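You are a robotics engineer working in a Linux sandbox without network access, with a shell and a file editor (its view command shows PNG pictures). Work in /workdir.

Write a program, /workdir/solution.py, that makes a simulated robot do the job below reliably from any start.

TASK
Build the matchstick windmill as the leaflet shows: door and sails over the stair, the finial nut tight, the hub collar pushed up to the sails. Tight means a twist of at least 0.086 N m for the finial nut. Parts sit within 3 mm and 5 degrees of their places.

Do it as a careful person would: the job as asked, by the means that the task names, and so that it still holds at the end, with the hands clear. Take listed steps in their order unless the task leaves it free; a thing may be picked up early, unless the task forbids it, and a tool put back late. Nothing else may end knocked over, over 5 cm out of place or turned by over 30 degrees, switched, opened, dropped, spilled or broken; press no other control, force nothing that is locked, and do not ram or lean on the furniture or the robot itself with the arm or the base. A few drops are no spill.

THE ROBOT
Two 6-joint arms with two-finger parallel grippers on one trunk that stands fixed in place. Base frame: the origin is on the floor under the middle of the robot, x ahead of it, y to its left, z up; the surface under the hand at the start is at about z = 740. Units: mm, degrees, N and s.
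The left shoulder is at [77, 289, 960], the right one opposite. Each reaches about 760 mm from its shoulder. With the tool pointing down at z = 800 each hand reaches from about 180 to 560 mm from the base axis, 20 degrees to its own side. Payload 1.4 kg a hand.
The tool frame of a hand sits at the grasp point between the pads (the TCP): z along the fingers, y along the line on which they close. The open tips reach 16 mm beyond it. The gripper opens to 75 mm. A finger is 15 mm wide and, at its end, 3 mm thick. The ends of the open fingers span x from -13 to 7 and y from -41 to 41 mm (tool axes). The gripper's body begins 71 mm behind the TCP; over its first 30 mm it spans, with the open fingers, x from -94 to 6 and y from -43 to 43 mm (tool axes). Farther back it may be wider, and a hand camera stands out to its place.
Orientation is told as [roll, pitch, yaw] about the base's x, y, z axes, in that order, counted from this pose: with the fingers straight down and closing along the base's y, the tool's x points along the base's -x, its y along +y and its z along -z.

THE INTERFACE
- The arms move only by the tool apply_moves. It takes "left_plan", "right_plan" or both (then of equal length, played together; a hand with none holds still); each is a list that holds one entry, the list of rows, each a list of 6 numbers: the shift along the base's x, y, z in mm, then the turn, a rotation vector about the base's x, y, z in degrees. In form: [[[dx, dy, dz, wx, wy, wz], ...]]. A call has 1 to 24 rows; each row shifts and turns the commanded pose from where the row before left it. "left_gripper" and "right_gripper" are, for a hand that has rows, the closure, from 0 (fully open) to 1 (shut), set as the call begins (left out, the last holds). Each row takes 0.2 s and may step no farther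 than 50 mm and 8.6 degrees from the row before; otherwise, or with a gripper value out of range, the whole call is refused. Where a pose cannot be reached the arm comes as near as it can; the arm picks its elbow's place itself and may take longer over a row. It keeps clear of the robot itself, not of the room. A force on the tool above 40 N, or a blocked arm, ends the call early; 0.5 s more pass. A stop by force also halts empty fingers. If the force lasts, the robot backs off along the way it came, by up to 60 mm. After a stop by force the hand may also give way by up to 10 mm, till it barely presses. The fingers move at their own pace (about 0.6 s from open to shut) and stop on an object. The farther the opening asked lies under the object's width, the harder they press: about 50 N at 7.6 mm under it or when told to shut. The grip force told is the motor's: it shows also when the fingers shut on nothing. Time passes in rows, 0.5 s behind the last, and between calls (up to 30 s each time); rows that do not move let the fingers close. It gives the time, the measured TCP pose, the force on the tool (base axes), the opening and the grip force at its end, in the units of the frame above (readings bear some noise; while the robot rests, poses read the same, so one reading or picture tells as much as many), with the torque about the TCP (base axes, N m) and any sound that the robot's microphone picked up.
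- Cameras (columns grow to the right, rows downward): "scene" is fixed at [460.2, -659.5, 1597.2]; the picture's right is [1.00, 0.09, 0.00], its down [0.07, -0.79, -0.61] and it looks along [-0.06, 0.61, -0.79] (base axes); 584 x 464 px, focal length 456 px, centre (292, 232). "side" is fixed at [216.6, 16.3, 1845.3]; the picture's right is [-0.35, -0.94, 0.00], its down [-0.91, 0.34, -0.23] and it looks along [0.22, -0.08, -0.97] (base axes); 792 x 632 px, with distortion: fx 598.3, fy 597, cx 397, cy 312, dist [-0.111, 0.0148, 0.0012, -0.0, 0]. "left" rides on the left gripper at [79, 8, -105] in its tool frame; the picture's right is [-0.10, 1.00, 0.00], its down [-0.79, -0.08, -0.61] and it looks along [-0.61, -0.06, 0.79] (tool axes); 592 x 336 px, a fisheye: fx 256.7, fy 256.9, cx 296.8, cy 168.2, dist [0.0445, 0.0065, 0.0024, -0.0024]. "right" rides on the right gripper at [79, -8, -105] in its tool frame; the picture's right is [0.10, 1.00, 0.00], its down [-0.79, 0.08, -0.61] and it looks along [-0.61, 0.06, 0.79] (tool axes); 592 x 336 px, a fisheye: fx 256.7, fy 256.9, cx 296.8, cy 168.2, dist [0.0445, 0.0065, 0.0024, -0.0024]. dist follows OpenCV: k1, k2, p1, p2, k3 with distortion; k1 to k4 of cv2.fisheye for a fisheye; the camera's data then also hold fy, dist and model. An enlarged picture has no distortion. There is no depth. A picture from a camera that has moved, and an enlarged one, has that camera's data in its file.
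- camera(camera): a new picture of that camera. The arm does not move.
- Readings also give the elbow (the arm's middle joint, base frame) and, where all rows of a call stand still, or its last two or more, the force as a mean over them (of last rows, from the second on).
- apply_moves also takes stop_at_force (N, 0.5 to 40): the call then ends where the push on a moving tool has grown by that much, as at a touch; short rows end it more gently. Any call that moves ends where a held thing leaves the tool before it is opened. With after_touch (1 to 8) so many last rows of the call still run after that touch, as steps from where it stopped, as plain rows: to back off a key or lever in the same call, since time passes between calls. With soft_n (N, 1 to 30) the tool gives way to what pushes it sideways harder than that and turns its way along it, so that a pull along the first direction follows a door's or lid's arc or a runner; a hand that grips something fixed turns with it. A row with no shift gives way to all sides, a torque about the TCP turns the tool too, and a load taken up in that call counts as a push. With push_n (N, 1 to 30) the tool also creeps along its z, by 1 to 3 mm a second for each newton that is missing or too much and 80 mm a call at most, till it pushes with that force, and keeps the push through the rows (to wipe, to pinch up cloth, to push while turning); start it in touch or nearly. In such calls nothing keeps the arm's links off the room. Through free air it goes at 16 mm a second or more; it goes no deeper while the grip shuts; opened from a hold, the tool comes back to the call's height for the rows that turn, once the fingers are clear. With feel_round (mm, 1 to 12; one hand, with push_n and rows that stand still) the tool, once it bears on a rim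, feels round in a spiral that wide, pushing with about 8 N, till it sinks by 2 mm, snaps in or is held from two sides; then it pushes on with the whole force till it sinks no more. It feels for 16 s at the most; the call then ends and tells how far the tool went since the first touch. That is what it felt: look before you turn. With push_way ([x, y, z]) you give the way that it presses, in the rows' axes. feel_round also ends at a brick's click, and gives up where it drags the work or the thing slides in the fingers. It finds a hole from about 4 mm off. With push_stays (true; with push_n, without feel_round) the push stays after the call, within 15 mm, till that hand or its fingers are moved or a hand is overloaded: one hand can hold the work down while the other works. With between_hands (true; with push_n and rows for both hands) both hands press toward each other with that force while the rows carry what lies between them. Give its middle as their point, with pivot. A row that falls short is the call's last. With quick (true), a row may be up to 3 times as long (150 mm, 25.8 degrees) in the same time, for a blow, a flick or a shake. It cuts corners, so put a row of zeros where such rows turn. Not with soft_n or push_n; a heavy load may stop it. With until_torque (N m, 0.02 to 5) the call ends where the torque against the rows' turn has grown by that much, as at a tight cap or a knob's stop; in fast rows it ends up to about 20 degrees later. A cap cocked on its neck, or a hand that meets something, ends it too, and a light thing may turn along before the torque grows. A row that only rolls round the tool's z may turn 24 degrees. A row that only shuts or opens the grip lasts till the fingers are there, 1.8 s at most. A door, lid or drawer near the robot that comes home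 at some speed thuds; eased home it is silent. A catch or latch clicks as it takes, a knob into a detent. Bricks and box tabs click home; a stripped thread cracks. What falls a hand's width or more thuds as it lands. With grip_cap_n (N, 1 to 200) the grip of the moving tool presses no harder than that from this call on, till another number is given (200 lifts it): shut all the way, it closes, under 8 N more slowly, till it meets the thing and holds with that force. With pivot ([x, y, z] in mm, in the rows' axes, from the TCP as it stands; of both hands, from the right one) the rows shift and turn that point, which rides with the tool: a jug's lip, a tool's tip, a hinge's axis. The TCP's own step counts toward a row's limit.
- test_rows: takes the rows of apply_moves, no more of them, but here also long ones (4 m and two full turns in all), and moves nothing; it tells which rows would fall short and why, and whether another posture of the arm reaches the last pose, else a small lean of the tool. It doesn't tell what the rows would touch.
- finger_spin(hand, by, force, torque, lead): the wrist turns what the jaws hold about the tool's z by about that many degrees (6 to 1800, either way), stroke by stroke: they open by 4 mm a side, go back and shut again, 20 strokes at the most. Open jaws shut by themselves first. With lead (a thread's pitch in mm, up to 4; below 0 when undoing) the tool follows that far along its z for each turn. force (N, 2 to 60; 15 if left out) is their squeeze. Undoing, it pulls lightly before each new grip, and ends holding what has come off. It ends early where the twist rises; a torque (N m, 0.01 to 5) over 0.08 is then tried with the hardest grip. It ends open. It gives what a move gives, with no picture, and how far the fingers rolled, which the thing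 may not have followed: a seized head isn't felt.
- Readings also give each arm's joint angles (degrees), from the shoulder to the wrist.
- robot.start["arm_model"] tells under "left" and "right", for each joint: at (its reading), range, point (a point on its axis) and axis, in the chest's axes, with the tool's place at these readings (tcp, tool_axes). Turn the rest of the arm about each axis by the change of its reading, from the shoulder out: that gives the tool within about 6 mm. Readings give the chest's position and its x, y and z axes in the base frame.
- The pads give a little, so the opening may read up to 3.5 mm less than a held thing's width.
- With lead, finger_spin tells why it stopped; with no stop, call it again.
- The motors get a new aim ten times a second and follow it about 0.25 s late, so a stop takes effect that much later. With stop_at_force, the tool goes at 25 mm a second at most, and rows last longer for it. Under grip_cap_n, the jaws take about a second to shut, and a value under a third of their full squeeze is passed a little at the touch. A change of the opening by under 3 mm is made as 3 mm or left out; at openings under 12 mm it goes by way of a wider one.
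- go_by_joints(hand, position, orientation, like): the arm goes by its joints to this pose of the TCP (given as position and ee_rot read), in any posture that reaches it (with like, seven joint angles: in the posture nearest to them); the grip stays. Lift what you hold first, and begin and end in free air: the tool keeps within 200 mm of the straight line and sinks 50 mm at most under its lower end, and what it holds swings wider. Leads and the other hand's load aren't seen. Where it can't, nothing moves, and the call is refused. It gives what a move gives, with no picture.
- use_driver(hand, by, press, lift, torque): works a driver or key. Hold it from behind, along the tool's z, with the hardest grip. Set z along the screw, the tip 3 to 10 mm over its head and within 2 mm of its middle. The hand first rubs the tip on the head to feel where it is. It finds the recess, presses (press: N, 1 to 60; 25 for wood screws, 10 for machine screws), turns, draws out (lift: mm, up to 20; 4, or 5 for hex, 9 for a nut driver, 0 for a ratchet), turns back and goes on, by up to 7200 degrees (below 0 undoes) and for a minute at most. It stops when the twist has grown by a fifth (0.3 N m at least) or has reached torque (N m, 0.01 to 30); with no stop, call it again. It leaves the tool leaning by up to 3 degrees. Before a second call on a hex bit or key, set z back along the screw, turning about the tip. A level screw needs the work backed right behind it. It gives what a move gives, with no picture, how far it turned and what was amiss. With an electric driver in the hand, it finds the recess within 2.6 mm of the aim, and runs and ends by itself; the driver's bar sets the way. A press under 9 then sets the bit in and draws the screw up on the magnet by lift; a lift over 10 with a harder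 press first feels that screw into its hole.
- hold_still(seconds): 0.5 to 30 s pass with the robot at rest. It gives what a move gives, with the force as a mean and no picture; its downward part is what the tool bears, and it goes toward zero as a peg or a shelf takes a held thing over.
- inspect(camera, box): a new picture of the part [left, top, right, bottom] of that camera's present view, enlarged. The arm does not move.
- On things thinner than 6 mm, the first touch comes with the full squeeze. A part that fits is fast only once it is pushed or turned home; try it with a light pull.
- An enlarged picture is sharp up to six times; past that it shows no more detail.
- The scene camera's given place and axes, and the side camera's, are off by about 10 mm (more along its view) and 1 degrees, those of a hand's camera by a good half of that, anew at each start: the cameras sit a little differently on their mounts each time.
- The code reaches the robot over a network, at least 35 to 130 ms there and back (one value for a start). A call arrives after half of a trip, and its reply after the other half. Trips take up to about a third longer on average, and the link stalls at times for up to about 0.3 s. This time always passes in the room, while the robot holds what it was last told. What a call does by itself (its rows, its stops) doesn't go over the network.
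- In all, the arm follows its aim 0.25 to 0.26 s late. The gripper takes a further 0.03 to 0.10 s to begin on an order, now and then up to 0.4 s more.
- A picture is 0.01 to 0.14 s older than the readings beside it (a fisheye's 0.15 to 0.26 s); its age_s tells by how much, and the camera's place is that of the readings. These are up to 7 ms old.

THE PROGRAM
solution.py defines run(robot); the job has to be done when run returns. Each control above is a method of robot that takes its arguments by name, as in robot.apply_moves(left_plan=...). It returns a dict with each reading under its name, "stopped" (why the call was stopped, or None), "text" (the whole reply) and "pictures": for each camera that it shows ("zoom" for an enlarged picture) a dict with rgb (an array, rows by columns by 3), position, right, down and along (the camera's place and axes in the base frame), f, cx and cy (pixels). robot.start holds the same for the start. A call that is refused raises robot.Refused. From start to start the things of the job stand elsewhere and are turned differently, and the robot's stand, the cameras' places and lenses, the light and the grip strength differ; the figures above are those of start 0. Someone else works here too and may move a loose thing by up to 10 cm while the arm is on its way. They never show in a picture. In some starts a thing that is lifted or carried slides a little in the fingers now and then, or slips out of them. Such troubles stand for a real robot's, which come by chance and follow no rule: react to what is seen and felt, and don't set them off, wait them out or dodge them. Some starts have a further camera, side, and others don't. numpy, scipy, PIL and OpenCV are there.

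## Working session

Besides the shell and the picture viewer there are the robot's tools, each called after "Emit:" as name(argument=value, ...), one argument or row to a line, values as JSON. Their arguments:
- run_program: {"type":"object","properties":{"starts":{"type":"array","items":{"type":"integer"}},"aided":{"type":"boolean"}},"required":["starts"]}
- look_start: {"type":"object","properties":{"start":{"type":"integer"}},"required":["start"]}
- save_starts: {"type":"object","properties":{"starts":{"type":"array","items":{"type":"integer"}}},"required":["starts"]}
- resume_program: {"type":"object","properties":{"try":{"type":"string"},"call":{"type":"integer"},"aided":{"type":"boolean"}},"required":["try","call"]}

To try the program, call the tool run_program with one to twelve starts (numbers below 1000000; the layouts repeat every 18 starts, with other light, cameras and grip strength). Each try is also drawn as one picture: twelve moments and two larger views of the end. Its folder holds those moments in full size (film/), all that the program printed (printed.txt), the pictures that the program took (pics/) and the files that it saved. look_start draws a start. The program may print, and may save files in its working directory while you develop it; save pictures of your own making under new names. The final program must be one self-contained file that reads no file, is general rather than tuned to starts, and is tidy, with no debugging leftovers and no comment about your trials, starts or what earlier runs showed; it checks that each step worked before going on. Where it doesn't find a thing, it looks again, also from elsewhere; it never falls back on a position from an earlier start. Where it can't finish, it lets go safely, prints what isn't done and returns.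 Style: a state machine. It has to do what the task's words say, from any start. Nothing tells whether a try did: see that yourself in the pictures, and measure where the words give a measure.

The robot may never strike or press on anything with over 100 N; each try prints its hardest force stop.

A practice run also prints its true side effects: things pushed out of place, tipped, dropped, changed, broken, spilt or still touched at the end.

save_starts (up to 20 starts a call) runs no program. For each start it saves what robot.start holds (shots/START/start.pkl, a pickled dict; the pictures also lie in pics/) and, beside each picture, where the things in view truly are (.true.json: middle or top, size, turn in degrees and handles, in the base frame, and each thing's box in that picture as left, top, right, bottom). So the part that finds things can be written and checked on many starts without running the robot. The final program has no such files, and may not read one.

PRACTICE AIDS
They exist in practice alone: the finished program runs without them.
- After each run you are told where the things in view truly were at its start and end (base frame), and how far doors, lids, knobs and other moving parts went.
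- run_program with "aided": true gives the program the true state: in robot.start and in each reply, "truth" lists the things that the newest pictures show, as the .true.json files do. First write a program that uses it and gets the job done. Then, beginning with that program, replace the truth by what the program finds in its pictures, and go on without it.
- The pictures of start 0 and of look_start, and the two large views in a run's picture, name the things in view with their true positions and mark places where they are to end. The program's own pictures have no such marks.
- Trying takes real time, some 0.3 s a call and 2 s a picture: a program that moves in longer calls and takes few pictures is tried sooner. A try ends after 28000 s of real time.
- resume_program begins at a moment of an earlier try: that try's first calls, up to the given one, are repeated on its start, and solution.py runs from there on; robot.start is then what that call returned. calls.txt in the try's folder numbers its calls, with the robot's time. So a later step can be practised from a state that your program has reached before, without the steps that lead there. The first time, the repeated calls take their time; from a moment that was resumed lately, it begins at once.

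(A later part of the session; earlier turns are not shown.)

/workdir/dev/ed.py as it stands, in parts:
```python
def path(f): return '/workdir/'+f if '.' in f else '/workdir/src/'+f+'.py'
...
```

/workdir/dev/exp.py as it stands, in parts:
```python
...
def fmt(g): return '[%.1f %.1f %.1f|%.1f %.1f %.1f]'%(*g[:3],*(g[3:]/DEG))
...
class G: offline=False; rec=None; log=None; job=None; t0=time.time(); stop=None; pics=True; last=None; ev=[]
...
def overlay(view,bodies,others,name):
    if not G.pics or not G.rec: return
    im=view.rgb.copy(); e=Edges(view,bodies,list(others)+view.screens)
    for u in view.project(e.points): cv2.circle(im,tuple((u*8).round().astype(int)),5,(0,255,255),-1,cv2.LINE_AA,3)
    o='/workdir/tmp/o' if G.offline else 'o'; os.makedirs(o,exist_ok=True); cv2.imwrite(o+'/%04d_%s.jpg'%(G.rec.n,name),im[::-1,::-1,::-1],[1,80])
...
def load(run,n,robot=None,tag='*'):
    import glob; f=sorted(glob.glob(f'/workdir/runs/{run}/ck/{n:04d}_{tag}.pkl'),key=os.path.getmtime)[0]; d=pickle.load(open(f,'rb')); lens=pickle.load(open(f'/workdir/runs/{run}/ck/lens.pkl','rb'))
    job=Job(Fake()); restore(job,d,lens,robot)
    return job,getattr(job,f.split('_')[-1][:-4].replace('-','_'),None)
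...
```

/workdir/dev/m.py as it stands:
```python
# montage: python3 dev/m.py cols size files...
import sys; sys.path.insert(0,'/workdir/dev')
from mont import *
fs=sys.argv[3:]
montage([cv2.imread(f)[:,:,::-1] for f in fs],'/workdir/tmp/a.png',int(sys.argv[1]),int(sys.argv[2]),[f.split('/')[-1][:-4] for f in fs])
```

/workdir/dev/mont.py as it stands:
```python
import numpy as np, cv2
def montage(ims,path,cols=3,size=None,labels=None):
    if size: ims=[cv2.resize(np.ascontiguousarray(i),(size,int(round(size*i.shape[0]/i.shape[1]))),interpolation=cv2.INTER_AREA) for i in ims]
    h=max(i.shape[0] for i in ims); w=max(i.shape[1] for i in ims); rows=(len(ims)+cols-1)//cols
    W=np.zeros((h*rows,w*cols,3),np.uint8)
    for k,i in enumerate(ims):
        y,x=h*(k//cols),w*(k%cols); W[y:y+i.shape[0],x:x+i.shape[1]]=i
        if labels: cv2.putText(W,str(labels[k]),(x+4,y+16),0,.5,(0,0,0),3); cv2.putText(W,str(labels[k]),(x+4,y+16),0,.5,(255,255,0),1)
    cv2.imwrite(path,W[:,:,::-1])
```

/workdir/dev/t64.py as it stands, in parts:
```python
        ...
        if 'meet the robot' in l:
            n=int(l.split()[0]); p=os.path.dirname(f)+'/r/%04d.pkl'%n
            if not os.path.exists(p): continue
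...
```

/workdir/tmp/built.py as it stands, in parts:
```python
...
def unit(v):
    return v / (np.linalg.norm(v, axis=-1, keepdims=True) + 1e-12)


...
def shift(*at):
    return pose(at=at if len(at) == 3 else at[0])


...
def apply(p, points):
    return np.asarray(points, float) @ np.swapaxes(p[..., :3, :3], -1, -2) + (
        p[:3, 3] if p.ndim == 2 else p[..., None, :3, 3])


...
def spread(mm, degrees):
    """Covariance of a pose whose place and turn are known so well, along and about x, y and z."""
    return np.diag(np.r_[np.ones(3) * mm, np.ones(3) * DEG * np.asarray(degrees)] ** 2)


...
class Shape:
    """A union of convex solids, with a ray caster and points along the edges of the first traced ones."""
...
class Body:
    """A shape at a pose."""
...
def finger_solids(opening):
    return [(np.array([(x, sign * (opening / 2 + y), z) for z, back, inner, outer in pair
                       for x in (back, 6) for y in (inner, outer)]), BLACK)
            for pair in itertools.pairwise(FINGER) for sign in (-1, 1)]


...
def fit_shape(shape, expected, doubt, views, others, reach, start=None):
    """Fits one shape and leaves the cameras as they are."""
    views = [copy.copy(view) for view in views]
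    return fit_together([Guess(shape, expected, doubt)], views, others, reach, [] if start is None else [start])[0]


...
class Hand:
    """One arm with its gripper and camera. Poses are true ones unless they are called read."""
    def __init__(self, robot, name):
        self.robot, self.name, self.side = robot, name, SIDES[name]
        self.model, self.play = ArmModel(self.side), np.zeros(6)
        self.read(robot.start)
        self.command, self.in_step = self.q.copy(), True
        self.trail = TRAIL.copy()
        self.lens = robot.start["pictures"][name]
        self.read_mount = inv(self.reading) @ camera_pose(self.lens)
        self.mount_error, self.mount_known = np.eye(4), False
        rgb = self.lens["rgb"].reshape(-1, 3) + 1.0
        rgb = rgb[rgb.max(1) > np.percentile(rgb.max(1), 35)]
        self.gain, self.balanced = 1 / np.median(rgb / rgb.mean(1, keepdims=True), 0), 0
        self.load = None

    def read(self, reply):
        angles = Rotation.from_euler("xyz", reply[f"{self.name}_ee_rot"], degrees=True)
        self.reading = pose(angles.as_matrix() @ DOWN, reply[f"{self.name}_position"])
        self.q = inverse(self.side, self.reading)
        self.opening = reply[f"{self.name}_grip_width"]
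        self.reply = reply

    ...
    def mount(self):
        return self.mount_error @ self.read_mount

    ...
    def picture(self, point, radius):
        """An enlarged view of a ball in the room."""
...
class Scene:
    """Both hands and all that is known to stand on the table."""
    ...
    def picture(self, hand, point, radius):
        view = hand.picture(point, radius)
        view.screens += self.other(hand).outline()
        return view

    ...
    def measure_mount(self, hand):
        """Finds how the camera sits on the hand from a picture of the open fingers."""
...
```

View /workdir/tmp/a.png

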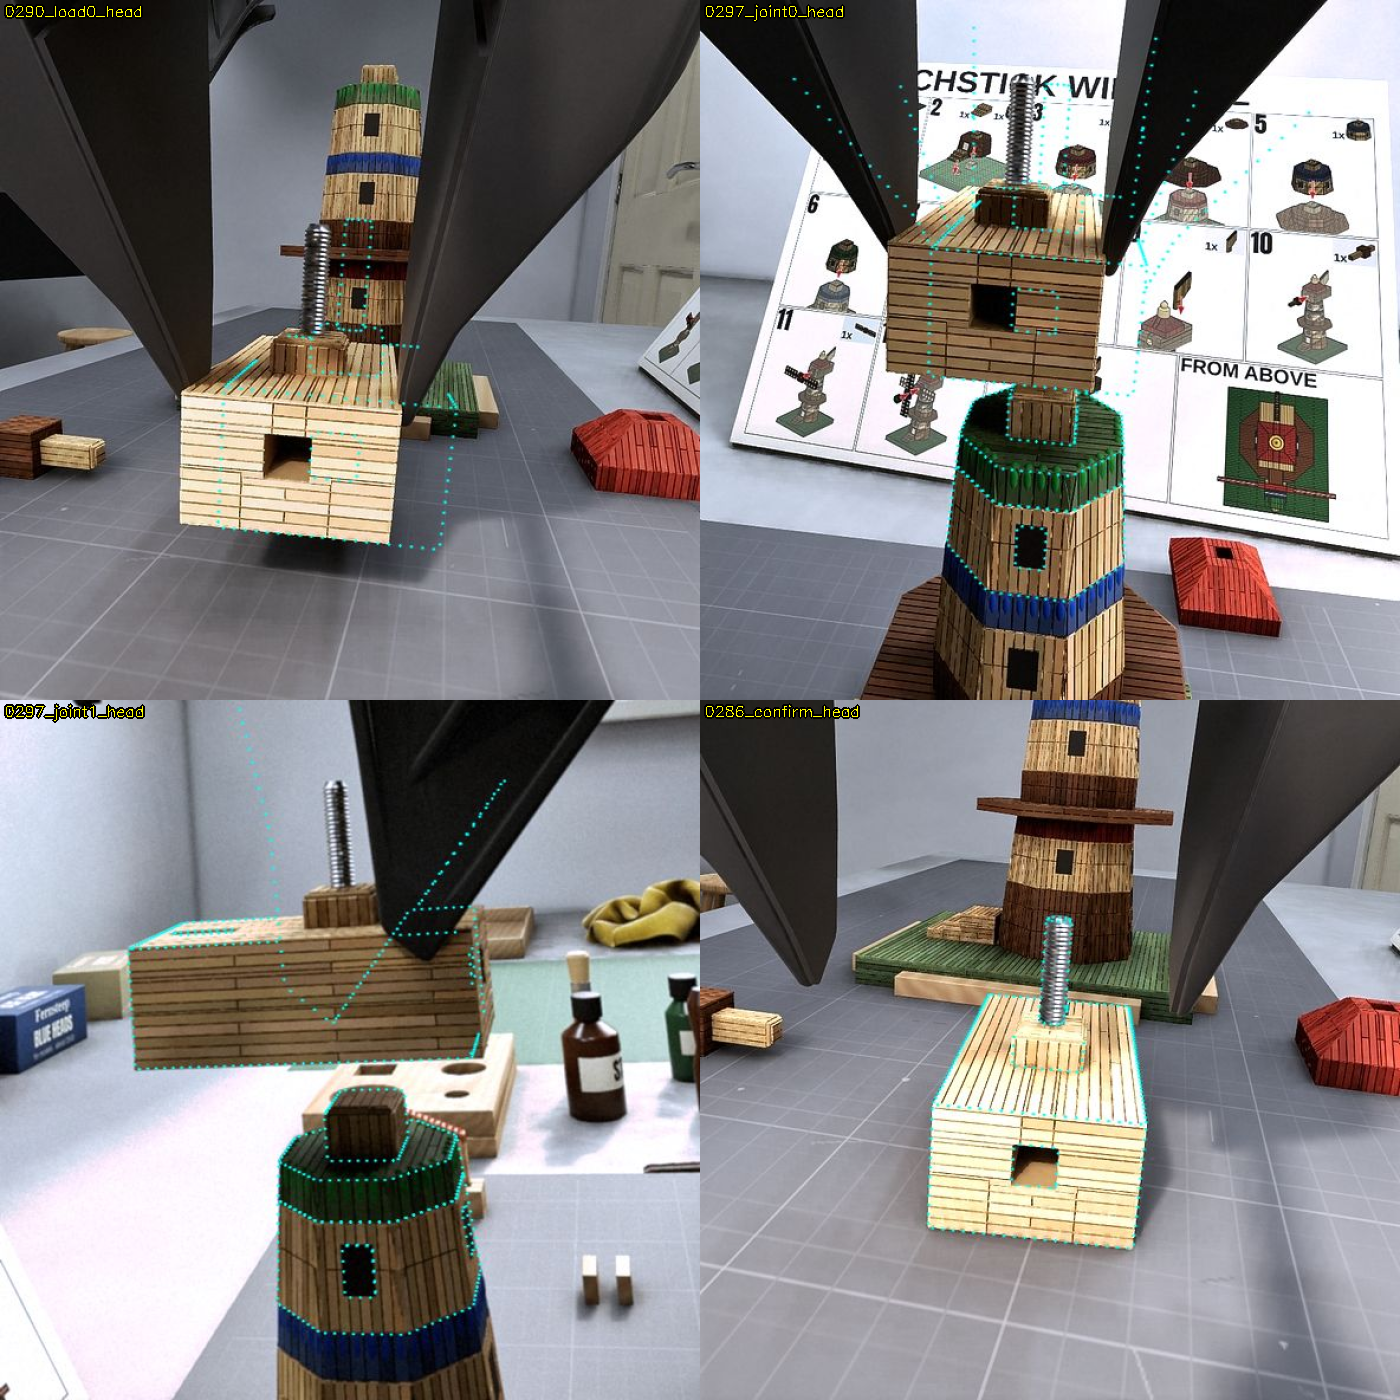

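```bash
cd /workdir/dev; export OMP_NUM_THREADS=1 OPENBLAS_NUM_THREADS=1; cat > t70.py <<'E'
from exp import *
import glob
runs=sorted(glob.glob('/workdir/runs/0[4-6]*_start*'))
for r in runs:
    f=sorted(glob.glob(r+'/ck/*_survey.pkl'))
    if not f: continue
    d=pickle.load(open(f[0],'rb'))
    print(r.split('/')[-1],*[('%s %s'%(h['mount_known'],fmt(gap(np.eye(4),h['mount_error'])))) for h in d['H']])
E
python3 t70.py | tail -45; sed -n 1,12p ../runs/061_start106/calls.txt | cut -c1-120; grep -n "def fit_shape" -B2 -A14 ../src/e_vision.py
```

```text
041_start42 True [-7.0 -2.6 3.8|0.0 0.3 0.0] True [3.7 4.6 2.7|-0.5 -0.0 0.2]
041_start45 True [1.7 4.4 -3.1|-0.2 -0.0 -0.0] True [-10.1 3.6 10.0|-0.4 0.0 0.2]
047_start37 True [-1.3 -2.6 -2.3|-0.3 0.2 0.2] True [-9.3 -1.2 9.5|0.1 -0.0 -0.1]
047_start39 True [-11.2 4.1 2.6|0.1 -0.1 -0.2] True [0.1 1.9 6.4|0.1 0.2 0.0]
047_start43 True [3.3 -4.0 -8.8|0.2 -0.2 -0.2] True [-5.4 4.2 2.8|0.0 0.2 -0.2]
047_start44 True [4.1 5.7 1.6|0.3 0.0 -0.3] True [0.6 3.0 1.6|0.1 0.2 0.0]
047_start46 True [-1.0 -5.0 7.3|0.0 -0.3 0.1] True [-5.9 -3.8 7.7|0.0 0.0 0.1]
047_start47 True [-4.7 -4.2 0.2|-0.0 -0.3 -0.1] True [7.7 -2.0 -3.5|-0.1 0.1 0.0]
050_start48 True [2.3 5.0 -9.3|-0.1 0.5 0.4] True [-4.2 -5.5 15.0|0.1 0.0 -0.0]
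050_start49 True [-8.1 8.6 -0.5|-0.0 -0.5 0.0] True [-0.4 -7.8 1.4|0.4 0.2 -0.3]
050_start50 True [-9.9 0.8 12.0|0.6 -0.0 -0.4] True [4.4 -4.8 0.1|0.5 0.3 -0.3]
050_start51 True [-2.8 -0.7 2.1|0.3 -0.2 -0.2] True [0.6 -1.9 -0.6|-0.2 0.1 0.1]
050_start52 True [5.5 4.2 3.5|0.4 0.1 -0.2] True [6.6 -1.8 -2.9|-0.1 -0.0 0.1]
050_start53 True [-0.6 5.4 -7.8|0.2 0.2 -0.2] True [-5.4 1.1 2.6|0.0 -0.2 0.0]
052_start54 True [-6.5 -1.1 9.9|0.0 -0.1 0.1] True [0.0 -8.0 1.8|0.0 -0.4 -0.0]
052_start56 True [4.6 5.3 1.2|-0.3 0.2 0.1] True [3.5 0.6 -1.6|-0.2 0.4 0.1]
052_start58 True [5.5 0.8 1.7|0.1 0.1 0.1] True [1.0 1.7 2.6|-0.1 0.2 0.1]
052_start59 True [0.5 5.0 -4.4|-0.0 0.3 -0.2] True [-2.4 -0.4 0.6|0.1 -0.1 0.0]
052_start60 True [1.5 -0.8 -5.4|0.1 -0.4 -0.0] True [-2.0 -6.1 -7.5|-0.3 -0.1 0.2]
052_start63 True [1.3 -0.9 4.3|0.2 -0.5 -0.3] True [-6.0 4.0 -1.5|-0.1 -0.1 -0.2]
053_start55 True [3.0 -4.6 3.0|0.3 0.2 -0.1] True [4.0 1.3 -1.6|0.4 0.2 -0.4]
053_start57 True [2.4 6.8 -8.7|0.1 -0.1 0.0] True [-5.1 3.0 0.2|-0.3 0.0 0.2]
053_start61 True [3.1 -5.4 -5.9|0.5 0.2 -0.3] True [-1.1 6.3 -4.0|-0.2 0.1 0.0]
053_start62 True [-6.4 -0.2 6.5|-0.0 -0.3 -0.1] True [-4.2 -1.7 -1.2|0.1 -0.0 -0.1]
053_start64 True [3.6 1.8 -3.0|-0.1 0.3 0.2] True [1.8 -0.3 -1.3|-0.2 -0.0 0.0]
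053_start65 True [-2.1 1.6 -3.3|-0.3 0.1 0.1] True [5.5 -2.3 -1.0|-0.2 -0.0 -0.1]
053_start78 True [2.5 6.6 1.9|0.1 -0.1 -0.1] True [1.0 -9.5 2.9|-0.4 -0.1 0.3]
055_start67 True [-4.7 -0.8 1.8|-0.1 -0.2 0.0] True [1.4 -4.9 1.8|0.3 0.0 -0.3]
055_start68 True [-1.0 -1.5 7.5|0.1 0.3 -0.1] True [-8.1 2.5 13.7|-0.3 -0.3 0.3]
055_start70 True [8.6 4.9 -8.8|0.3 0.2 -0.1] True [-8.5 4.7 -2.8|-0.3 0.1 0.2]
055_start71 True [3.4 0.3 0.6|0.1 0.1 -0.3] True [-2.6 -2.4 1.2|-0.3 -0.2 0.1]
055_start75 True [-5.7 2.9 -2.4|-0.3 -0.3 -0.0] True [-2.6 -0.9 5.5|0.2 -0.1 -0.1]
055_start79 True [2.4 1.5 3.5|0.4 -0.0 -0.5] True [5.6 1.8 -2.1|0.1 0.1 0.0]
055_start81 True [7.9 1.7 -6.0|0.4 -0.2 -0.2] True [8.2 -1.9 -6.4|0.0 -0.2 0.0]
055_start82 True [-1.0 -3.7 -7.7|-0.0 -0.1 -0.2] True [4.0 0.2 6.7|-0.3 0.0 0.3]
061_start100 True [-3.7 3.8 3.7|0.4 -0.4 -0.3] True [8.5 4.3 -6.9|-0.4 0.5 0.1]
061_start106 True [4.3 1.7 1.7|0.4 0.2 -0.0] False [0.0 0.0 0.0|0.0 0.0 0.0]
061_start111 True [5.1 -2.7 4.0|-0.1 -0.1 0.1] True [1.3 0.8 -4.4|-0.3 -0.4 0.2]
061_start85 True [-1.4 2.6 -4.1|-0.1 -0.0 -0.0] True [2.1 -8.1 -0.2|0.1 0.1 0.3]
061_start86 True [6.8 -1.6 -4.1|0.3 -0.1 -0.5] True [-4.3 -5.1 -1.6|0.1 0.2 0.1]
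061_start89 True [3.6 -4.5 -7.7|0.2 0.3 0.0] True [-3.5 -3.2 -5.8|0.1 0.0 0.1]
061_start90 True [6.8 -2.8 -0.8|-0.2 0.1 -0.0] True [4.6 -3.5 6.6|0.0 -0.0 0.1]
061_start96 True [4.8 -1.5 2.3|-0.1 0.1 0.3] True [-5.1 0.9 13.9|0.2 -0.3 0.0]
061_start97 True [1.8 5.0 -9.4|0.3 -0.1 -0.2] True [4.6 0.8 2.6|0.5 0.3 -0.3]
061_start99 True [-2.4 -4.4 -5.3|0.1 -0.3 -0.1] True [-2.5 2.5 4.2|-0.1 -0.1 0.2]
1 9.0 s apply_moves
2 9.1 s inspect
3 9.2 s inspect
4 9.2 s inspect
5 10.9 s apply_moves
6 10.9 s inspect
7 13.5 s apply_moves
8 13.6 s inspect
9 18.0 s apply_moves
10 18.0 s inspect
11 20.7 s apply_moves
12 20.7 s inspect
378-
379-
380:def fit_shape(shape, expected, doubt, views, others, reach, start=None):
381-    """Fits one shape and leaves the cameras as they are."""
382-    views = [copy.copy(view) for view in views]
383-    return fit_together([Guess(shape, expected, doubt)], views, others, reach, [] if start is None else [start])[0]
384-
385-
386-def fit_camera(view, doubt, board, anchors, others, reach):
387-    """Moves a view's camera to where some known bodies and the mat, if one is given, are seen in their places."""
388-    expected, stiffness, grid = view.pose, np.linalg.inv(doubt), None
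389-    others = list(others) + view.screens
390-    for reach in narrowing_reaches(reach):
391-        if board and reach < 3 and grid is None:
392-            grid = Grid(view, board, anchors + others)
393-            if len(grid.points) > 30:
394-                view.pose = moved(view.pose, -grid.lock(view, doubt))
```

```bash
cd /workdir; cat src/e_vision.py | sed -n 1,300p
```

```text
from d_kit import *

# ----------------------------------------------------------------------------
# Vision: colours, edges, and the fit of shapes to a picture
# ----------------------------------------------------------------------------

# The look of each material from shade to full light, after white balance.
SHADES = {
    WOOD: [(45, 28, 14), (100, 68, 36), (170, 128, 78), (225, 190, 140), (248, 232, 190), (255, 252, 220),
           (255, 255, 250)],
    BROWN: [(22, 10, 7), (55, 25, 15), (120, 65, 40), (195, 130, 95), (240, 165, 120)],
    RED: [(35, 6, 5), (90, 15, 12), (160, 40, 32), (215, 75, 62), (255, 110, 92)],
    GREEN: [(12, 22, 8), (40, 70, 25), (100, 140, 75), (150, 185, 125), (195, 235, 160), (232, 252, 200)],
    BLUE: [(8, 12, 35), (25, 40, 95), (70, 95, 165), (120, 145, 215), (155, 185, 255)],
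    BRASS: [(45, 30, 8), (110, 80, 22), (190, 150, 60), (245, 215, 130), (255, 252, 165)],
    STEEL: [(70, 68, 66), (235, 233, 230)],
    WHITE: [(70, 66, 58), (150, 146, 138), (235, 232, 225), (255, 255, 252)],
    DARK: [(5, 4, 4), (35, 26, 20)],
    BEECH: [(70, 48, 30), (150, 115, 80), (240, 205, 165), (255, 250, 225)],
    RIM: [(30, 22, 15), (75, 55, 38), (130, 105, 85)],
    MAT: [(35, 36, 39), (95, 97, 105), (165, 168, 182)],
    TABLE: [(70, 70, 71), (250, 250, 252), (255, 255, 255)],
    BLACK: [(5, 5, 5), (55, 55, 56)],
}
# Brightness and two colour differences, weighted by how much they tell.
OPPONENT = np.array([[0.1, 0.1, 0.1], [1.0, -1.0, 0.0], [0.35, 0.35, -0.7]], np.float32).T


def colour_costs():
    """A table, by colour in 64 steps a channel, of how unlike each material it is."""
    level = np.arange(64, dtype=np.float32) * 4 + 1.5
    rgb = np.stack(np.meshgrid(level, level, level, indexing="ij"), -1).reshape(-1, 3)
    seen = rgb @ OPPONENT
    table = np.full((len(rgb), OTHER + 1), 3.0, np.float32)
    for material, shades in SHADES.items():
        knots = np.array(shades, np.float32) @ OPPONENT
        wanted = np.stack([np.interp(seen[:, 0], knots[:, 0], k) for k in knots.T], 1)
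        off, strength = seen - wanted, norm(wanted[:, 1:])
        hue = unit(wanted[:, 1:] + 1e-3)
        along = (off[:, 1:] * hue).sum(1)
        across = off[:, 1] * hue[:, 1] - off[:, 2] * hue[:, 0]
        noise = 2.5 + 0.04 * seen[:, 0]
        square = ((off[:, 0] / 3) ** 2 + (along / (noise + 0.2 * strength)) ** 2
                  + (across / (noise + 0.05 * strength)) ** 2)
        table[:, material] = 2 * np.log1p(square / 3)
    return table


COSTS = colour_costs()


def costs_of(rgb):
    index = np.clip(rgb, 0, 255).astype(np.int32) >> 2
    return COSTS[(index[..., 0] << 12) + (index[..., 1] << 6) + index[..., 2]]


def sample(image, uv):
    """Values of an image at pixel positions of any shape."""
    flat = uv.reshape(len(uv), -1, 2).astype(np.float32)
    values = cv2.remap(image, flat, None, cv2.INTER_LINEAR, borderMode=cv2.BORDER_REPLICATE)
    return values.reshape(uv.shape[:-1] + image.shape[2:])


def correlation(a, b):
    return unit(a - a.mean()) @ unit(b - b.mean())


class View:
    """A picture without distortion, and the best known pose of its camera."""

    def __init__(self, picture, tool, mount, target, gain, screens):
        self.pose, self.mount, self.target, self.screens = tool @ mount, mount, target, screens
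        self.f = picture["f"]
        self.middle = np.array([picture["cx"], picture["cy"]]) - 0.5
        self.raw, self.size = picture["rgb"], np.array(picture["rgb"].shape[1::-1])
        self.doubt, self.on = spread(0.01, 0.003), None
        self.develop(gain)

    def develop(self, gain):
        """Applies the colour gains; what is overexposed is not darkened."""
        glare = np.clip((self.raw - np.float32(235)) / 15, 0, 1)
        gain = np.maximum(np.float32(gain), glare + np.float32(gain) * (1 - glare))
        self.rgb = np.clip(self.raw * gain + 0.5, 0, 255).astype(np.uint8)
        self.closed, self.lines = {}, None

    @property
    def tool(self):
        return self.pose @ inv(self.mount)

    def local(self, points):
        return (points - self.pose[:3, 3]) @ self.pose[:3, :3]

    def project(self, points):
        local = self.local(points)
        return local[..., :2] / np.maximum(local[..., 2:], 1e-3) * self.f + self.middle

    def rays(self, uv):
        local = np.concatenate([(uv - self.middle) / self.f, np.ones(uv.shape[:-1] + (1,))], -1)
        return unit(local @ self.pose[:3, :3].T)

    def on_plane(self, uv, height):
        return meet_level(self.pose[:3, 3], self.rays(uv), height)

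    def shows(self, uv, border=2):
        return ((uv > border) & (uv < self.size - 1 - border)).all(-1)

    def plain(self, point):
        """The picture with the dark joints between the matchsticks near a point filled in."""
        width = int(np.clip(round(0.2 * self.f / max(self.local(point)[2], 50)), 0, 2)) * 2 + 1
        if width not in self.closed:
            kernel = cv2.getStructuringElement(cv2.MORPH_ELLIPSE, (width, width))
            smooth = cv2.GaussianBlur(self.rgb, (0, 0), 0.6)
            self.closed[width] = cv2.morphologyEx(smooth, cv2.MORPH_CLOSE, kernel)
        return self.closed[width]

    def ridges(self):
        """How much brighter than its surroundings each pixel of the mat is."""
        if self.lines is None:
            soft = cv2.GaussianBlur(np.float32(self.rgb), (0, 0), 1.0)
            grey, broad = soft.mean(2), cv2.GaussianBlur(soft.mean(2), (0, 0), 2.5)
            mat = cv2.erode((costs_of(soft)[..., [MAT, TABLE]].min(2) < 2.5).astype(np.uint8), np.ones((7, 7)))
            self.lines = np.clip((grey - broad) / (broad + 10), -0.04, 0.04) * mat
        return self.lines

    def covered(self, bodies):
        """Which pixels show some bodies."""
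        mask = np.zeros(self.rgb.shape[:2], np.uint8)
        for body in bodies:
            for corners, _ in body.shape.solids:
                points = apply(body.pose, corners)
                ahead = self.local(points)[:, 2] - 10
                front, back = (a.ravel() for a in np.meshgrid(np.flatnonzero(ahead > 0), np.flatnonzero(ahead <= 0)))
                share = ahead[front] / (ahead[front] - ahead[back])
                cut = points[front] + (points[back] - points[front]) * share[:, None]
                if (ahead > 0).any():
                    uv = self.project(np.vstack([points[ahead > 0], cut]))
                    cv2.fillConvexPoly(mask, cv2.convexHull(uv.round().astype(np.int32)), 1)
        return mask > 0

    def cast(self, uv, bodies):
        return cast(self.pose[:3, 3], self.rays(uv), bodies)


class Edges:
    """The points of some bodies' edges that a view should show, and what lies on either side."""

    def __init__(self, view, bodies, others=()):
        eye = view.pose[:3, 3]
        points, steps, index = [], [], []
        for body in bodies:
            shape = body.shape
            facing = shape.normals @ apply(inv(body.pose), eye) + shape.offsets > 0
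            one, two = shape.sides.T
            sharp = (shape.normals[one] * shape.normals[two]).sum(1) < 0.6
            keep = np.flatnonzero((facing[one] != facing[two]) | (facing[one] & sharp))
            points.append(apply(body.pose, shape.edge_points[keep]))
            steps.append(shape.edge_steps[keep] @ body.pose[:3, :3].T)
            index.append(keep)
        points, steps, index = np.vstack(points), np.vstack(steps), np.concatenate(index)
        uv = view.project(points)
        along = view.project(points + steps / 2) - view.project(points - steps / 2)
        scale = view.f / np.maximum(view.local(points)[:, 2], 1e-3)
        keep = view.shows(uv, 4) & (norm(along) > 0.25 * scale * norm(steps))
        points, uv, along, scale, index = (a[keep] for a in (points, uv, along, scale, index))
        across = unit(along)[:, ::-1] * [1, -1]
        side = across * np.maximum(0.45 * scale, 1.2)[:, None]
        hits = view.cast(np.vstack([uv, uv - side, uv + side]), list(bodies) + list(others))
        depth, material, normal, number = (np.split(a, 3) for a in hits)
        reach = norm(points - eye)
        own = [(number[k] >= 0) & (number[k] < len(bodies)) for k in (1, 2)]
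        hidden = [(depth[k] < reach - 1.5) & ~own[k - 1] for k in (1, 2)]
        rise = normal[1][:, 2] - normal[2][:, 2]
        keep = ((depth[0] > reach - 0.6) & ~hidden[0] & ~hidden[1] & (own[0] | own[1])
                & ((material[1] != material[2]) | (np.abs(rise) > 0.5)))
        self.points, self.along, self.across = points[keep], along[keep], across[keep]
        self.scale, self.rise, self.index = scale[keep], rise[keep], index[keep]
        self.materials = material[1][keep], material[2][keep]
        self.own = own[0][keep], own[1][keep]

    def find(self, view, points, reach):
        """Where the picture shows these edges within reach mm: offsets in pixels, and weights."""
        count, rows = 12, np.arange(len(points))
        step = np.maximum(reach * self.scale / 8, 0.6)
        offsets = np.arange(-count, count + 1)
        line = view.project(points)[:, None] + (offsets * step[:, None])[..., None] * self.across[:, None]
        taps = np.array([-0.4, -0.2, 0, 0.2, 0.4])[:, None] * self.along[:, None, None]
        rgb = sample(view.plain(points.mean(0)), line[:, :, None] + taps).mean(2)

        costs = costs_of(rgb)
        sides = [costs[rows, :, material] for material in self.materials]
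        for k in (0, 1):
            rest = costs.copy()
            rest[rows, :, self.materials[1 - k]] = np.inf
            sides[k] = np.where(self.own[k][:, None], sides[k], np.minimum(sides[k], rest.min(2) + 1))
        same = (self.materials[0] == self.materials[1])[:, None]
        lead = np.cumsum(np.c_[0 * step, np.tanh((sides[1] - sides[0]) / 2)], 1)
        inner = np.arange(4, 2 * count - 3)
        colour = (lead[:, inner] - lead[:, inner - 4] - lead[:, inner + 5] + lead[:, inner + 1]) / 8

        seen = rgb @ OPPONENT * np.float32([3.0, 1.3, 1.3])
        change = (seen[:, inner + 1] - seen[:, inner - 1]
                  + 0.5 * (seen[:, inner + 2] - seen[:, inner - 2]))
        strength = norm(change) / (14 + 0.12 * seen[:, inner, 0])
        shading = np.tanh(-change[..., 0] * np.sign(self.rise)[:, None] / 40)
        fitting = np.exp(-np.minimum(sides[0], sides[1])[:, inner] / 6)
        evidence = np.log1p(strength) + np.where(same, shading * fitting - 0.6, 1.5 * colour)
        score = evidence - 0.6 * (offsets[inner] / 8) ** 2
        best = np.clip(score.argmax(1), 1, len(inner) - 2)
        low, mid, high = (evidence[rows, best + k] for k in (-1, 0, 1))
        fine = np.clip(0.5 * (high - low) / np.maximum(2 * mid - low - high, 1e-3), -0.7, 0.7)
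        return (offsets[inner][best] + fine) * step, np.clip(mid - 0.5, 0, 1.5) / 1.5

    def slopes(self, view, points):
        """By how many pixels each edge moves across itself for a shift of its point."""
        local = view.local(points)
        depthwise = -(self.across * local[:, :2]).sum(1) / local[:, 2]
        return np.c_[self.across, depthwise] * (view.f / local[:, 2:]) @ view.pose[:3, :3].T


NO_ROWS = np.zeros((0, 6)), np.zeros(0), np.zeros(0), np.zeros(0)


def edge_rows(view, bodies, others, reach, origin):
    """How edges move for a motion of bodies about origin, how far off they are, and their weights."""
    edges = Edges(view, bodies, others) if bodies else None
    if not edges or len(edges.points) < 3:
        return NO_ROWS
    offsets, clear = edges.find(view, edges.points, reach)
    across = edges.slopes(view, edges.points) / edges.scale[:, None]
    return (np.c_[across, np.cross(edges.points - origin, across)], offsets / edges.scale, clear,
            np.hypot(0.2, 0.5 / edges.scale))


class Grid:
    """The pieces of the mat's lines that a view shows: one every 10 mm, printed with unlike strengths."""

    PIECES = np.array([(axis, k, *np.roll([way * (BOARD_SIZE[axis] / 2 - 10 * k), b], axis), 0)
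                       for axis, way in ((0, -1), (1, 1)) for k in range(1, int(BOARD_SIZE[axis] / 10))
                       for b in np.arange(20, BOARD_SIZE[1 - axis] - 19, 20) - BOARD_SIZE[1 - axis] / 2])
    STRENGTHS = np.array([list("62222" * 17), list(
        "0431053320423102242112321013311123220243302224013360134601347102471014730138201284110")], float) / 2.5

    def __init__(self, view, board, others):
        points = apply(board.pose, self.PIECES[:, 2:])
        sight = points - view.pose[:3, 3]
        keep = np.flatnonzero(view.shows(view.project(points), 8) & (view.local(points)[:, 2] > 40)
                              & (sight[:, 2] < -0.3 * norm(sight)))
        keep = keep[view.cast(view.project(points[keep]), others)[3] < 0]
        axes, lines = self.PIECES[:, :2].astype(int).T
        keep = keep[np.argsort(norm(sight[keep]) / (3 + self.STRENGTHS[axes, lines][keep]))[:500]]
        self.axis, self.line = axes[keep], lines[keep]
        self.points, self.across = points[keep], board.pose[:3, :3].T[self.axis]
        self.pixel = view.local(self.points)[:, 2] / view.f
        rise = (sight[keep] * self.across).sum(1) / sight[keep, 2]
        self.slant = self.across - Z * rise[:, None]

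    def strength(self, onward=0):
        return self.STRENGTHS[self.axis, np.clip(self.line + onward, 0, self.STRENGTHS.shape[1] - 1)]

    def profiles(self, view, offsets):
        lines = self.points[:, None] + offsets[..., None] * self.across[:, None]
        along = np.linspace(-9, 9, 16)[:, None] * np.cross(Z, self.across)[:, None, None]
        return sample(view.ridges(), view.project(lines[:, :, None] + along)).mean(2)

    def slopes(self, origin):
        return np.c_[unit(self.slant), np.cross(self.points - origin, unit(self.slant))]

    def lock(self, view, doubt):
        """The camera's motion, likely under its covariance, that brings most lines onto the picture's."""
        offsets, slopes = np.linspace(-16, 16, 81), self.slopes(view.pose[:3, 3]) * norm(self.slant)[:, None]
        profiles = np.clip(self.profiles(view, offsets), 0, 0.02) * (0.5 + self.strength()[:, None])
        profiles = cv2.GaussianBlur(profiles.astype(np.float32), (9, 1), 1.3)
        random, root = np.random.default_rng(0), np.linalg.cholesky(doubt)
        tries, rows = random.normal(size=(3000, 6)) * 1.5, np.arange(len(slopes)) * len(offsets)
        for width in (0.6, 0.4, 0.25, 0.15, 0):
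            index = np.clip(tries @ (slopes @ root).T / 0.4 + 40.5, 0, 80).astype(np.int32)
            score = profiles.ravel()[index + rows].mean(1) / (profiles.mean() + 1e-9)
            best = tries[np.argsort(0.01 * (tries ** 2).sum(1) - score)[:40]]
            tries = np.vstack([best, np.repeat(best, 15, 0) + random.normal(size=(600, 6)) * width])
        return root @ best[0]

    def slip(self, view):
        """The camera's shift, by whole lines, after which the lines' strengths are clearly more like the mat's."""
        slip = np.zeros(3)
        for axis, way in ((0, 1), (1, -1)):
            own = self.axis == axis
            if own.sum() > 40 and np.ptp(self.line[own]) > 7:
                seen = self.profiles(view, np.zeros(1))[own, 0]
                likeness = [correlation(seen, self.strength(onward)[own]) for onward in range(-2, 3)]
                self.likeness = getattr(self, 'likeness', []) + [(axis, own.sum(), likeness)]  #dev
                if max(likeness) > max(0.5, likeness[2] + 0.3):
                    slip += 10 * way * (np.argmax(likeness) - 2) * self.across[own][0]
        return slip

    def rows(self, view, reach):
        """As edge_rows, for a motion of the mat about the camera."""
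        if not len(self.points):
            return NO_ROWS
        step = np.maximum(0.5 * self.pixel * norm(self.slant), reach / 8)
        profile = self.profiles(view, np.arange(-8, 9) * step[:, None])
```

```bash
cd /workdir/dev; export OMP_NUM_THREADS=1 OPENBLAS_NUM_THREADS=1; sed -n 300,402p ../src/e_vision.py; cat > t71.py <<'E'
from exp import *
import glob
out=[]
for r in sorted(glob.glob('/workdir/runs/0[3-6]*_start*')):
    f=sorted(glob.glob(r+'/ck/*_survey.pkl'))
    if not f or not os.path.exists(r+'/r/0001.pkl'): continue
    d=pickle.load(open(f[0],'rb')); seen=set(); prev=None
    for n in range(1,45):
        nm,k,rep=pickle.load(open(r+'/r/%04d.pkl'%n,'rb'))
        if nm=='inspect' and k['camera'] not in seen:
            seen.add(k['camera']); h=d['H'][['left','right'].index(k['camera'])]
            out.append((r.split('/')[-1],k['camera'],n,rep,{x:h[x] for x in('mount_error','read_mount','mount_known')},r))
pickle.dump(out,open('/workdir/tmp/mounts.pkl','wb')); print(len(out))
E
python3 t71.py
```

```text
        profile = self.profiles(view, np.arange(-8, 9) * step[:, None])
        best, rows = profile[:, 1:-1].argmax(1) + 1, np.arange(len(step))
        low, mid, high = (profile[rows, best + k] for k in (-1, 0, 1))
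        fine = np.clip(0.5 * (high - low) / np.maximum(2 * mid - low - high, 1e-6), -0.7, 0.7)
        return (self.slopes(view.pose[:3, 3]), (best - 8 + fine) * step / norm(self.slant),
                4 * np.clip(mid / 0.006 - 0.25, 0, 1), np.hypot(0.08, 0.35 * self.pixel))


def robust_step(rows, reach, stiffness, pull):
    """The motion that best explains the rows under a prior, what they tell, and the share that agrees."""
    slopes, misses, clear, noise = (np.concatenate(a) for a in zip(*rows))
    step, weights = np.linalg.solve(stiffness, pull), 0 * clear
    step *= min(1, 0.2 * reach / max(np.abs(slopes @ step).max(initial=0), 1e-9))
    for narrowing in (0.8, 0.5, 0.3, 0.25, 0.25):
        width = np.maximum(narrowing * reach, noise)
        weights = clear / (1 + ((misses - slopes @ step) / width) ** 2) ** 2 / (2 * width) ** 2
        told = slopes.T @ (slopes * weights[:, None])
        step = np.linalg.solve(told + stiffness, slopes.T @ (weights * misses) + pull)
    agreeing = (clear > 0.25) & (np.abs(misses - slopes @ step) < 2 * noise)
    return step, told, agreeing


def narrowing_reaches(first):
    """Search distances from the first down to 1 mm."""
    count = int(np.ceil(np.log(max(first, 1.5)) / np.log(1.5))) + 1
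    return np.r_[np.geomspace(max(first, 1.5), 1, count), 1]


class Fit:
    """The outcome of fitting: a pose, its covariance, and the share and number of edges that agree."""

    def __init__(self, at, doubt, agreeing):
        self.pose, self.doubt = at, doubt
        self.count, self.expected = agreeing.sum(), len(agreeing)
        self.share = self.count / max(self.expected, 1)


class Guess(Body):
    """A body that is expected at a pose, within a doubt, and that moves with the thing that it is on."""

    def __init__(self, shape, at, doubt, on=None):
        super().__init__(shape, at)
        self.doubt, self.on = doubt, on


def joint_stiffness(things):
    """The inverse of the covariance of all the poses of some guesses and views."""
    own = np.eye(6 * len(things)).reshape(len(things), 6, len(things), 6)
    for k, thing in enumerate(things):
        if thing.on:
            own[k, :, things.index(thing.on)] = -carrying(thing.pose[:3, 3] - thing.on.pose[:3, 3])
    own = own.reshape(6 * len(things), -1)
    return own.T @ block_diag(*(np.linalg.inv(thing.doubt) for thing in things)) @ own


def fit_together(bodies, views, others, reach, starts=()):
    """Moves some guesses and the views' cameras until the edges are where the pictures show them."""
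    things, shapes = bodies + views, [body.shape for body in bodies]
    expected, stiffness = [thing.pose for thing in things], joint_stiffness(things)
    screens = [list(others) + [screen for screen in view.screens if screen.shape not in shapes] for view in views]
    for body, start in zip(bodies, starts):
        body.pose = start
    for reach in narrowing_reaches(reach):
        rows = []
        for (b, body), (v, view) in itertools.product(enumerate(bodies), enumerate(views)):
            rest = [other for other in bodies if other is not body] + screens[v]
            own, *measured = edge_rows(view, [body], rest, reach, body.pose[:3, 3])
            slopes = np.zeros((len(own), len(things), 6))
            slopes[:, b], slopes[:, len(bodies) + v] = own, -own @ carrying(body.pose[:3, 3] - view.pose[:3, 3])
            rows.append((slopes.reshape(len(own), 6 * len(things)), *measured))
        pull = stiffness @ np.concatenate([gap(thing.pose, at) for thing, at in zip(things, expected)])
        step, told, agreeing = robust_step(rows, reach, stiffness, pull)
        for thing, own in zip(things, step.reshape(-1, 6)):
            thing.pose = moved(thing.pose, own)
    doubt = np.linalg.inv(told + stiffness)
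    counts = np.cumsum([len(row[0]) for row in rows])[len(views) - 1::len(views)]
    return [Fit(body.pose, doubt[6 * b:6 * b + 6, 6 * b:6 * b + 6], own)
            for b, (body, own) in enumerate(zip(bodies, np.split(agreeing, counts)))]


def fit_shape(shape, expected, doubt, views, others, reach, start=None):
    """Fits one shape and leaves the cameras as they are."""
    views = [copy.copy(view) for view in views]
    return fit_together([Guess(shape, expected, doubt)], views, others, reach, [] if start is None else [start])[0]


def fit_camera(view, doubt, board, anchors, others, reach):
    """Moves a view's camera to where some known bodies and the mat, if one is given, are seen in their places."""
    expected, stiffness, grid = view.pose, np.linalg.inv(doubt), None
    others = list(others) + view.screens
    for reach in narrowing_reaches(reach):
        if board and reach < 3 and grid is None:
            grid = Grid(view, board, anchors + others)
            if len(grid.points) > 30:
                view.pose = moved(view.pose, -grid.lock(view, doubt))
        if grid is None:
            rows = [edge_rows(view, [board] * bool(board) + anchors, others, reach, view.pose[:3, 3])]
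        else:
            rows = [edge_rows(view, anchors, [board] + others, reach, view.pose[:3, 3]),
                    grid.rows(view, reach)]
        step, told, agreeing = robust_step(rows, reach, stiffness, stiffness @ gap(expected, view.pose))
        view.pose, doubt = moved(view.pose, -step), np.linalg.inv(told / 10 + stiffness)
    return Fit(view.pose, np.linalg.inv(told + stiffness / 25), agreeing)
122
```

```bash
cd /workdir/dev; export OMP_NUM_THREADS=1 OPENBLAS_NUM_THREADS=1; cat > t72.py <<'E'
from exp import *
M=pickle.load(open('/workdir/tmp/mounts.pkl','rb'))
class R:
    Refused=KeyError
    def __init__(s,rep,lens): s.rep=rep; s.start=dict(rep,pictures=lens)
    def inspect(s,**k): return s.rep
def hand_of(m):
    run,name,n,rep,h,r=m
    rep=dict(rep,pictures={c:dict(p,rgb=cv2.imdecode(p['rgb'],1)) for c,p in rep['pictures'].items()})
    lens=pickle.load(open(r+'/ck/lens.pkl','rb'))
    hand=Hand(R(rep,dict(zip(('left','right'),lens))),name); hand.read_mount=h['read_mount']
    return hand
if __name__=='__main__':
  sh=[]
  for m in M:
    hand=hand_of(m)
    fit=Scene.measure_mount(None,hand); sh.append(fit.share)
    if fit.share<0.62: print(m[0],m[1],'%.2f/%d'%(fit.share,fit.count),fmt(gap(np.eye(4),inv(fit.pose))),'rec',fmt(gap(np.eye(4),m[4]['mount_error'])))
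  print(np.percentile(sh,[0,2,5,10,25,50,75,100]).round(2).tolist())
  m=[m for m in M if m[0]=='061_start106' and m[1]=='right'][0]; hand=hand_of(m)
  view = hand.picture(apply(hand.tool, (0, 0, 0)), 72); view.pose=view.mount
  shape = Shape(finger_solids(hand.opening)[:4], 1.5)
  view.screens = [Body(Shape([box((-94, 8), 130, (-100, -42), BLACK)], 200), np.eye(4))]
  G.rec=type('x',(),{'n':1}); G.offline=True; overlay(view,[Body(shape,np.eye(4))],[],'mount')
  sight=unit(-view.mount[:3,3])
  for d in (-24,-16,-8,0,8,16,24):
    fit = fit_shape(shape, np.eye(4), spread(8, 0.5), [view], [], 9, shift(d*sight)); print(d,'%.2f/%d'%(fit.share,fit.count),fmt(gap(np.eye(4),inv(fit.pose))))
E
time python3 t72.py; cd ..; python3 dev/m.py 1 700 tmp/o/0001_mount.jpg
```

```text
Traceback (most recent call last):
  File "/workdir/dev/t72.py", line 16, in <module>
    hand=hand_of(m)
  File "/workdir/dev/t72.py", line 11, in hand_of
    hand=Hand(R(rep,dict(zip(('left','right'),lens))),name); hand.read_mount=h['read_mount']
  File "/workdir/src/g_hand.py", line 63, in __init__
    self.read(robot.start)
    ~~~~~~~~~^^^^^^^^^^^^^
  File "/workdir/src/g_hand.py", line 75, in read
    angles = Rotation.from_euler("xyz", reply[f"{self.name}_ee_rot"], degrees=True)
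                                        ~~~~~^^^^^^^^^^^^^^^^^^^^^^^
KeyError: 'left_ee_rot'

real	0m1.653s
user	0m1.047s
sys	0m0.164s
[ WARN:0@0.009] global loadsave.cpp:275 findDecoder imread_('tmp/o/0001_mount.jpg'): can't open/read file: check file path/integrity
Traceback (most recent call last):
  File "/workdir/dev/m.py", line 5, in <module>
    montage([cv2.imread(f)[:,:,::-1] for f in fs],'/workdir/tmp/a.png',int(sys.argv[1]),int(sys.argv[2]),[f.split('/')[-1][:-4] for f in fs])
             ~~~~~~~~~~~~~^^^^^^^^^^
TypeError: 'NoneType' object is not subscriptable
```

View /workdir/tmp/a.png

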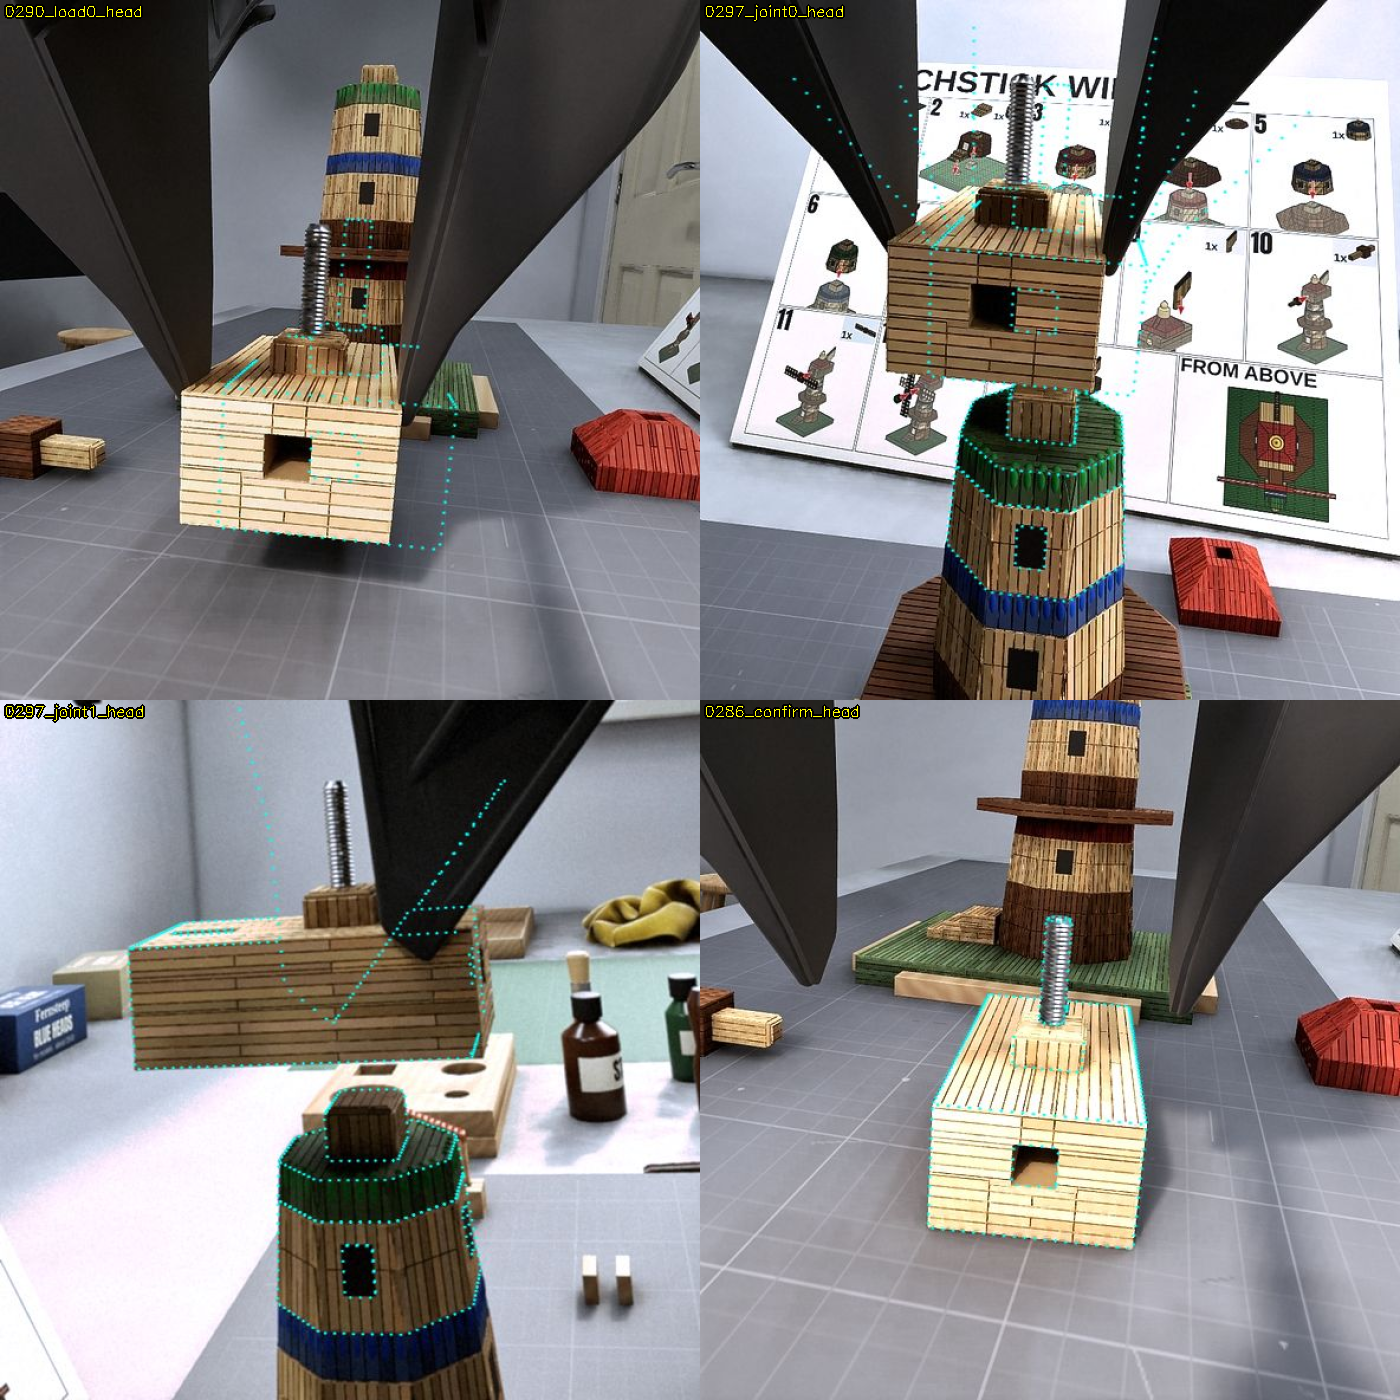

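```bash
cd /workdir/dev; export OMP_NUM_THREADS=1 OPENBLAS_NUM_THREADS=1; python3 - <<'E'
s=open('t71.py').read()
s=s.replace("        if nm=='inspect' and","        if nm!='inspect': prev=rep\n        if nm=='inspect' and").replace("n,rep,{x","n,dict(prev,**rep),{x")
open('t71.py','w').write(s)
E
python3 t71.py; time python3 t72.py; cd ..; python3 dev/m.py 1 700 tmp/o/0001_mount.jpg
```

```text
122
061_start106 right 0.35/45 [2.3 -4.1 4.4|-0.1 -0.0 0.1] rec [0.0 0.0 0.0|0.0 0.0 0.0]
[0.35, 0.79, 0.83, 0.85, 0.87, 0.95, 0.98, 1.0]
-24 0.22/40 [-3.3 -4.4 -4.6|-0.1 -0.1 0.1]
-16 0.22/39 [-3.3 -4.4 -4.6|-0.1 -0.1 0.1]
-8 0.35/45 [2.2 -4.1 4.4|-0.1 -0.0 0.1]
0 0.35/45 [2.3 -4.1 4.4|-0.1 -0.0 0.1]
8 0.35/45 [2.2 -4.1 4.4|-0.1 -0.0 0.1]
16 0.35/45 [2.3 -4.1 4.4|-0.1 -0.0 0.1]
24 0.35/45 [2.3 -4.1 4.4|-0.1 -0.0 0.1]
real	0m15.521s
user	0m12.980s
sys	0m0.769s
```

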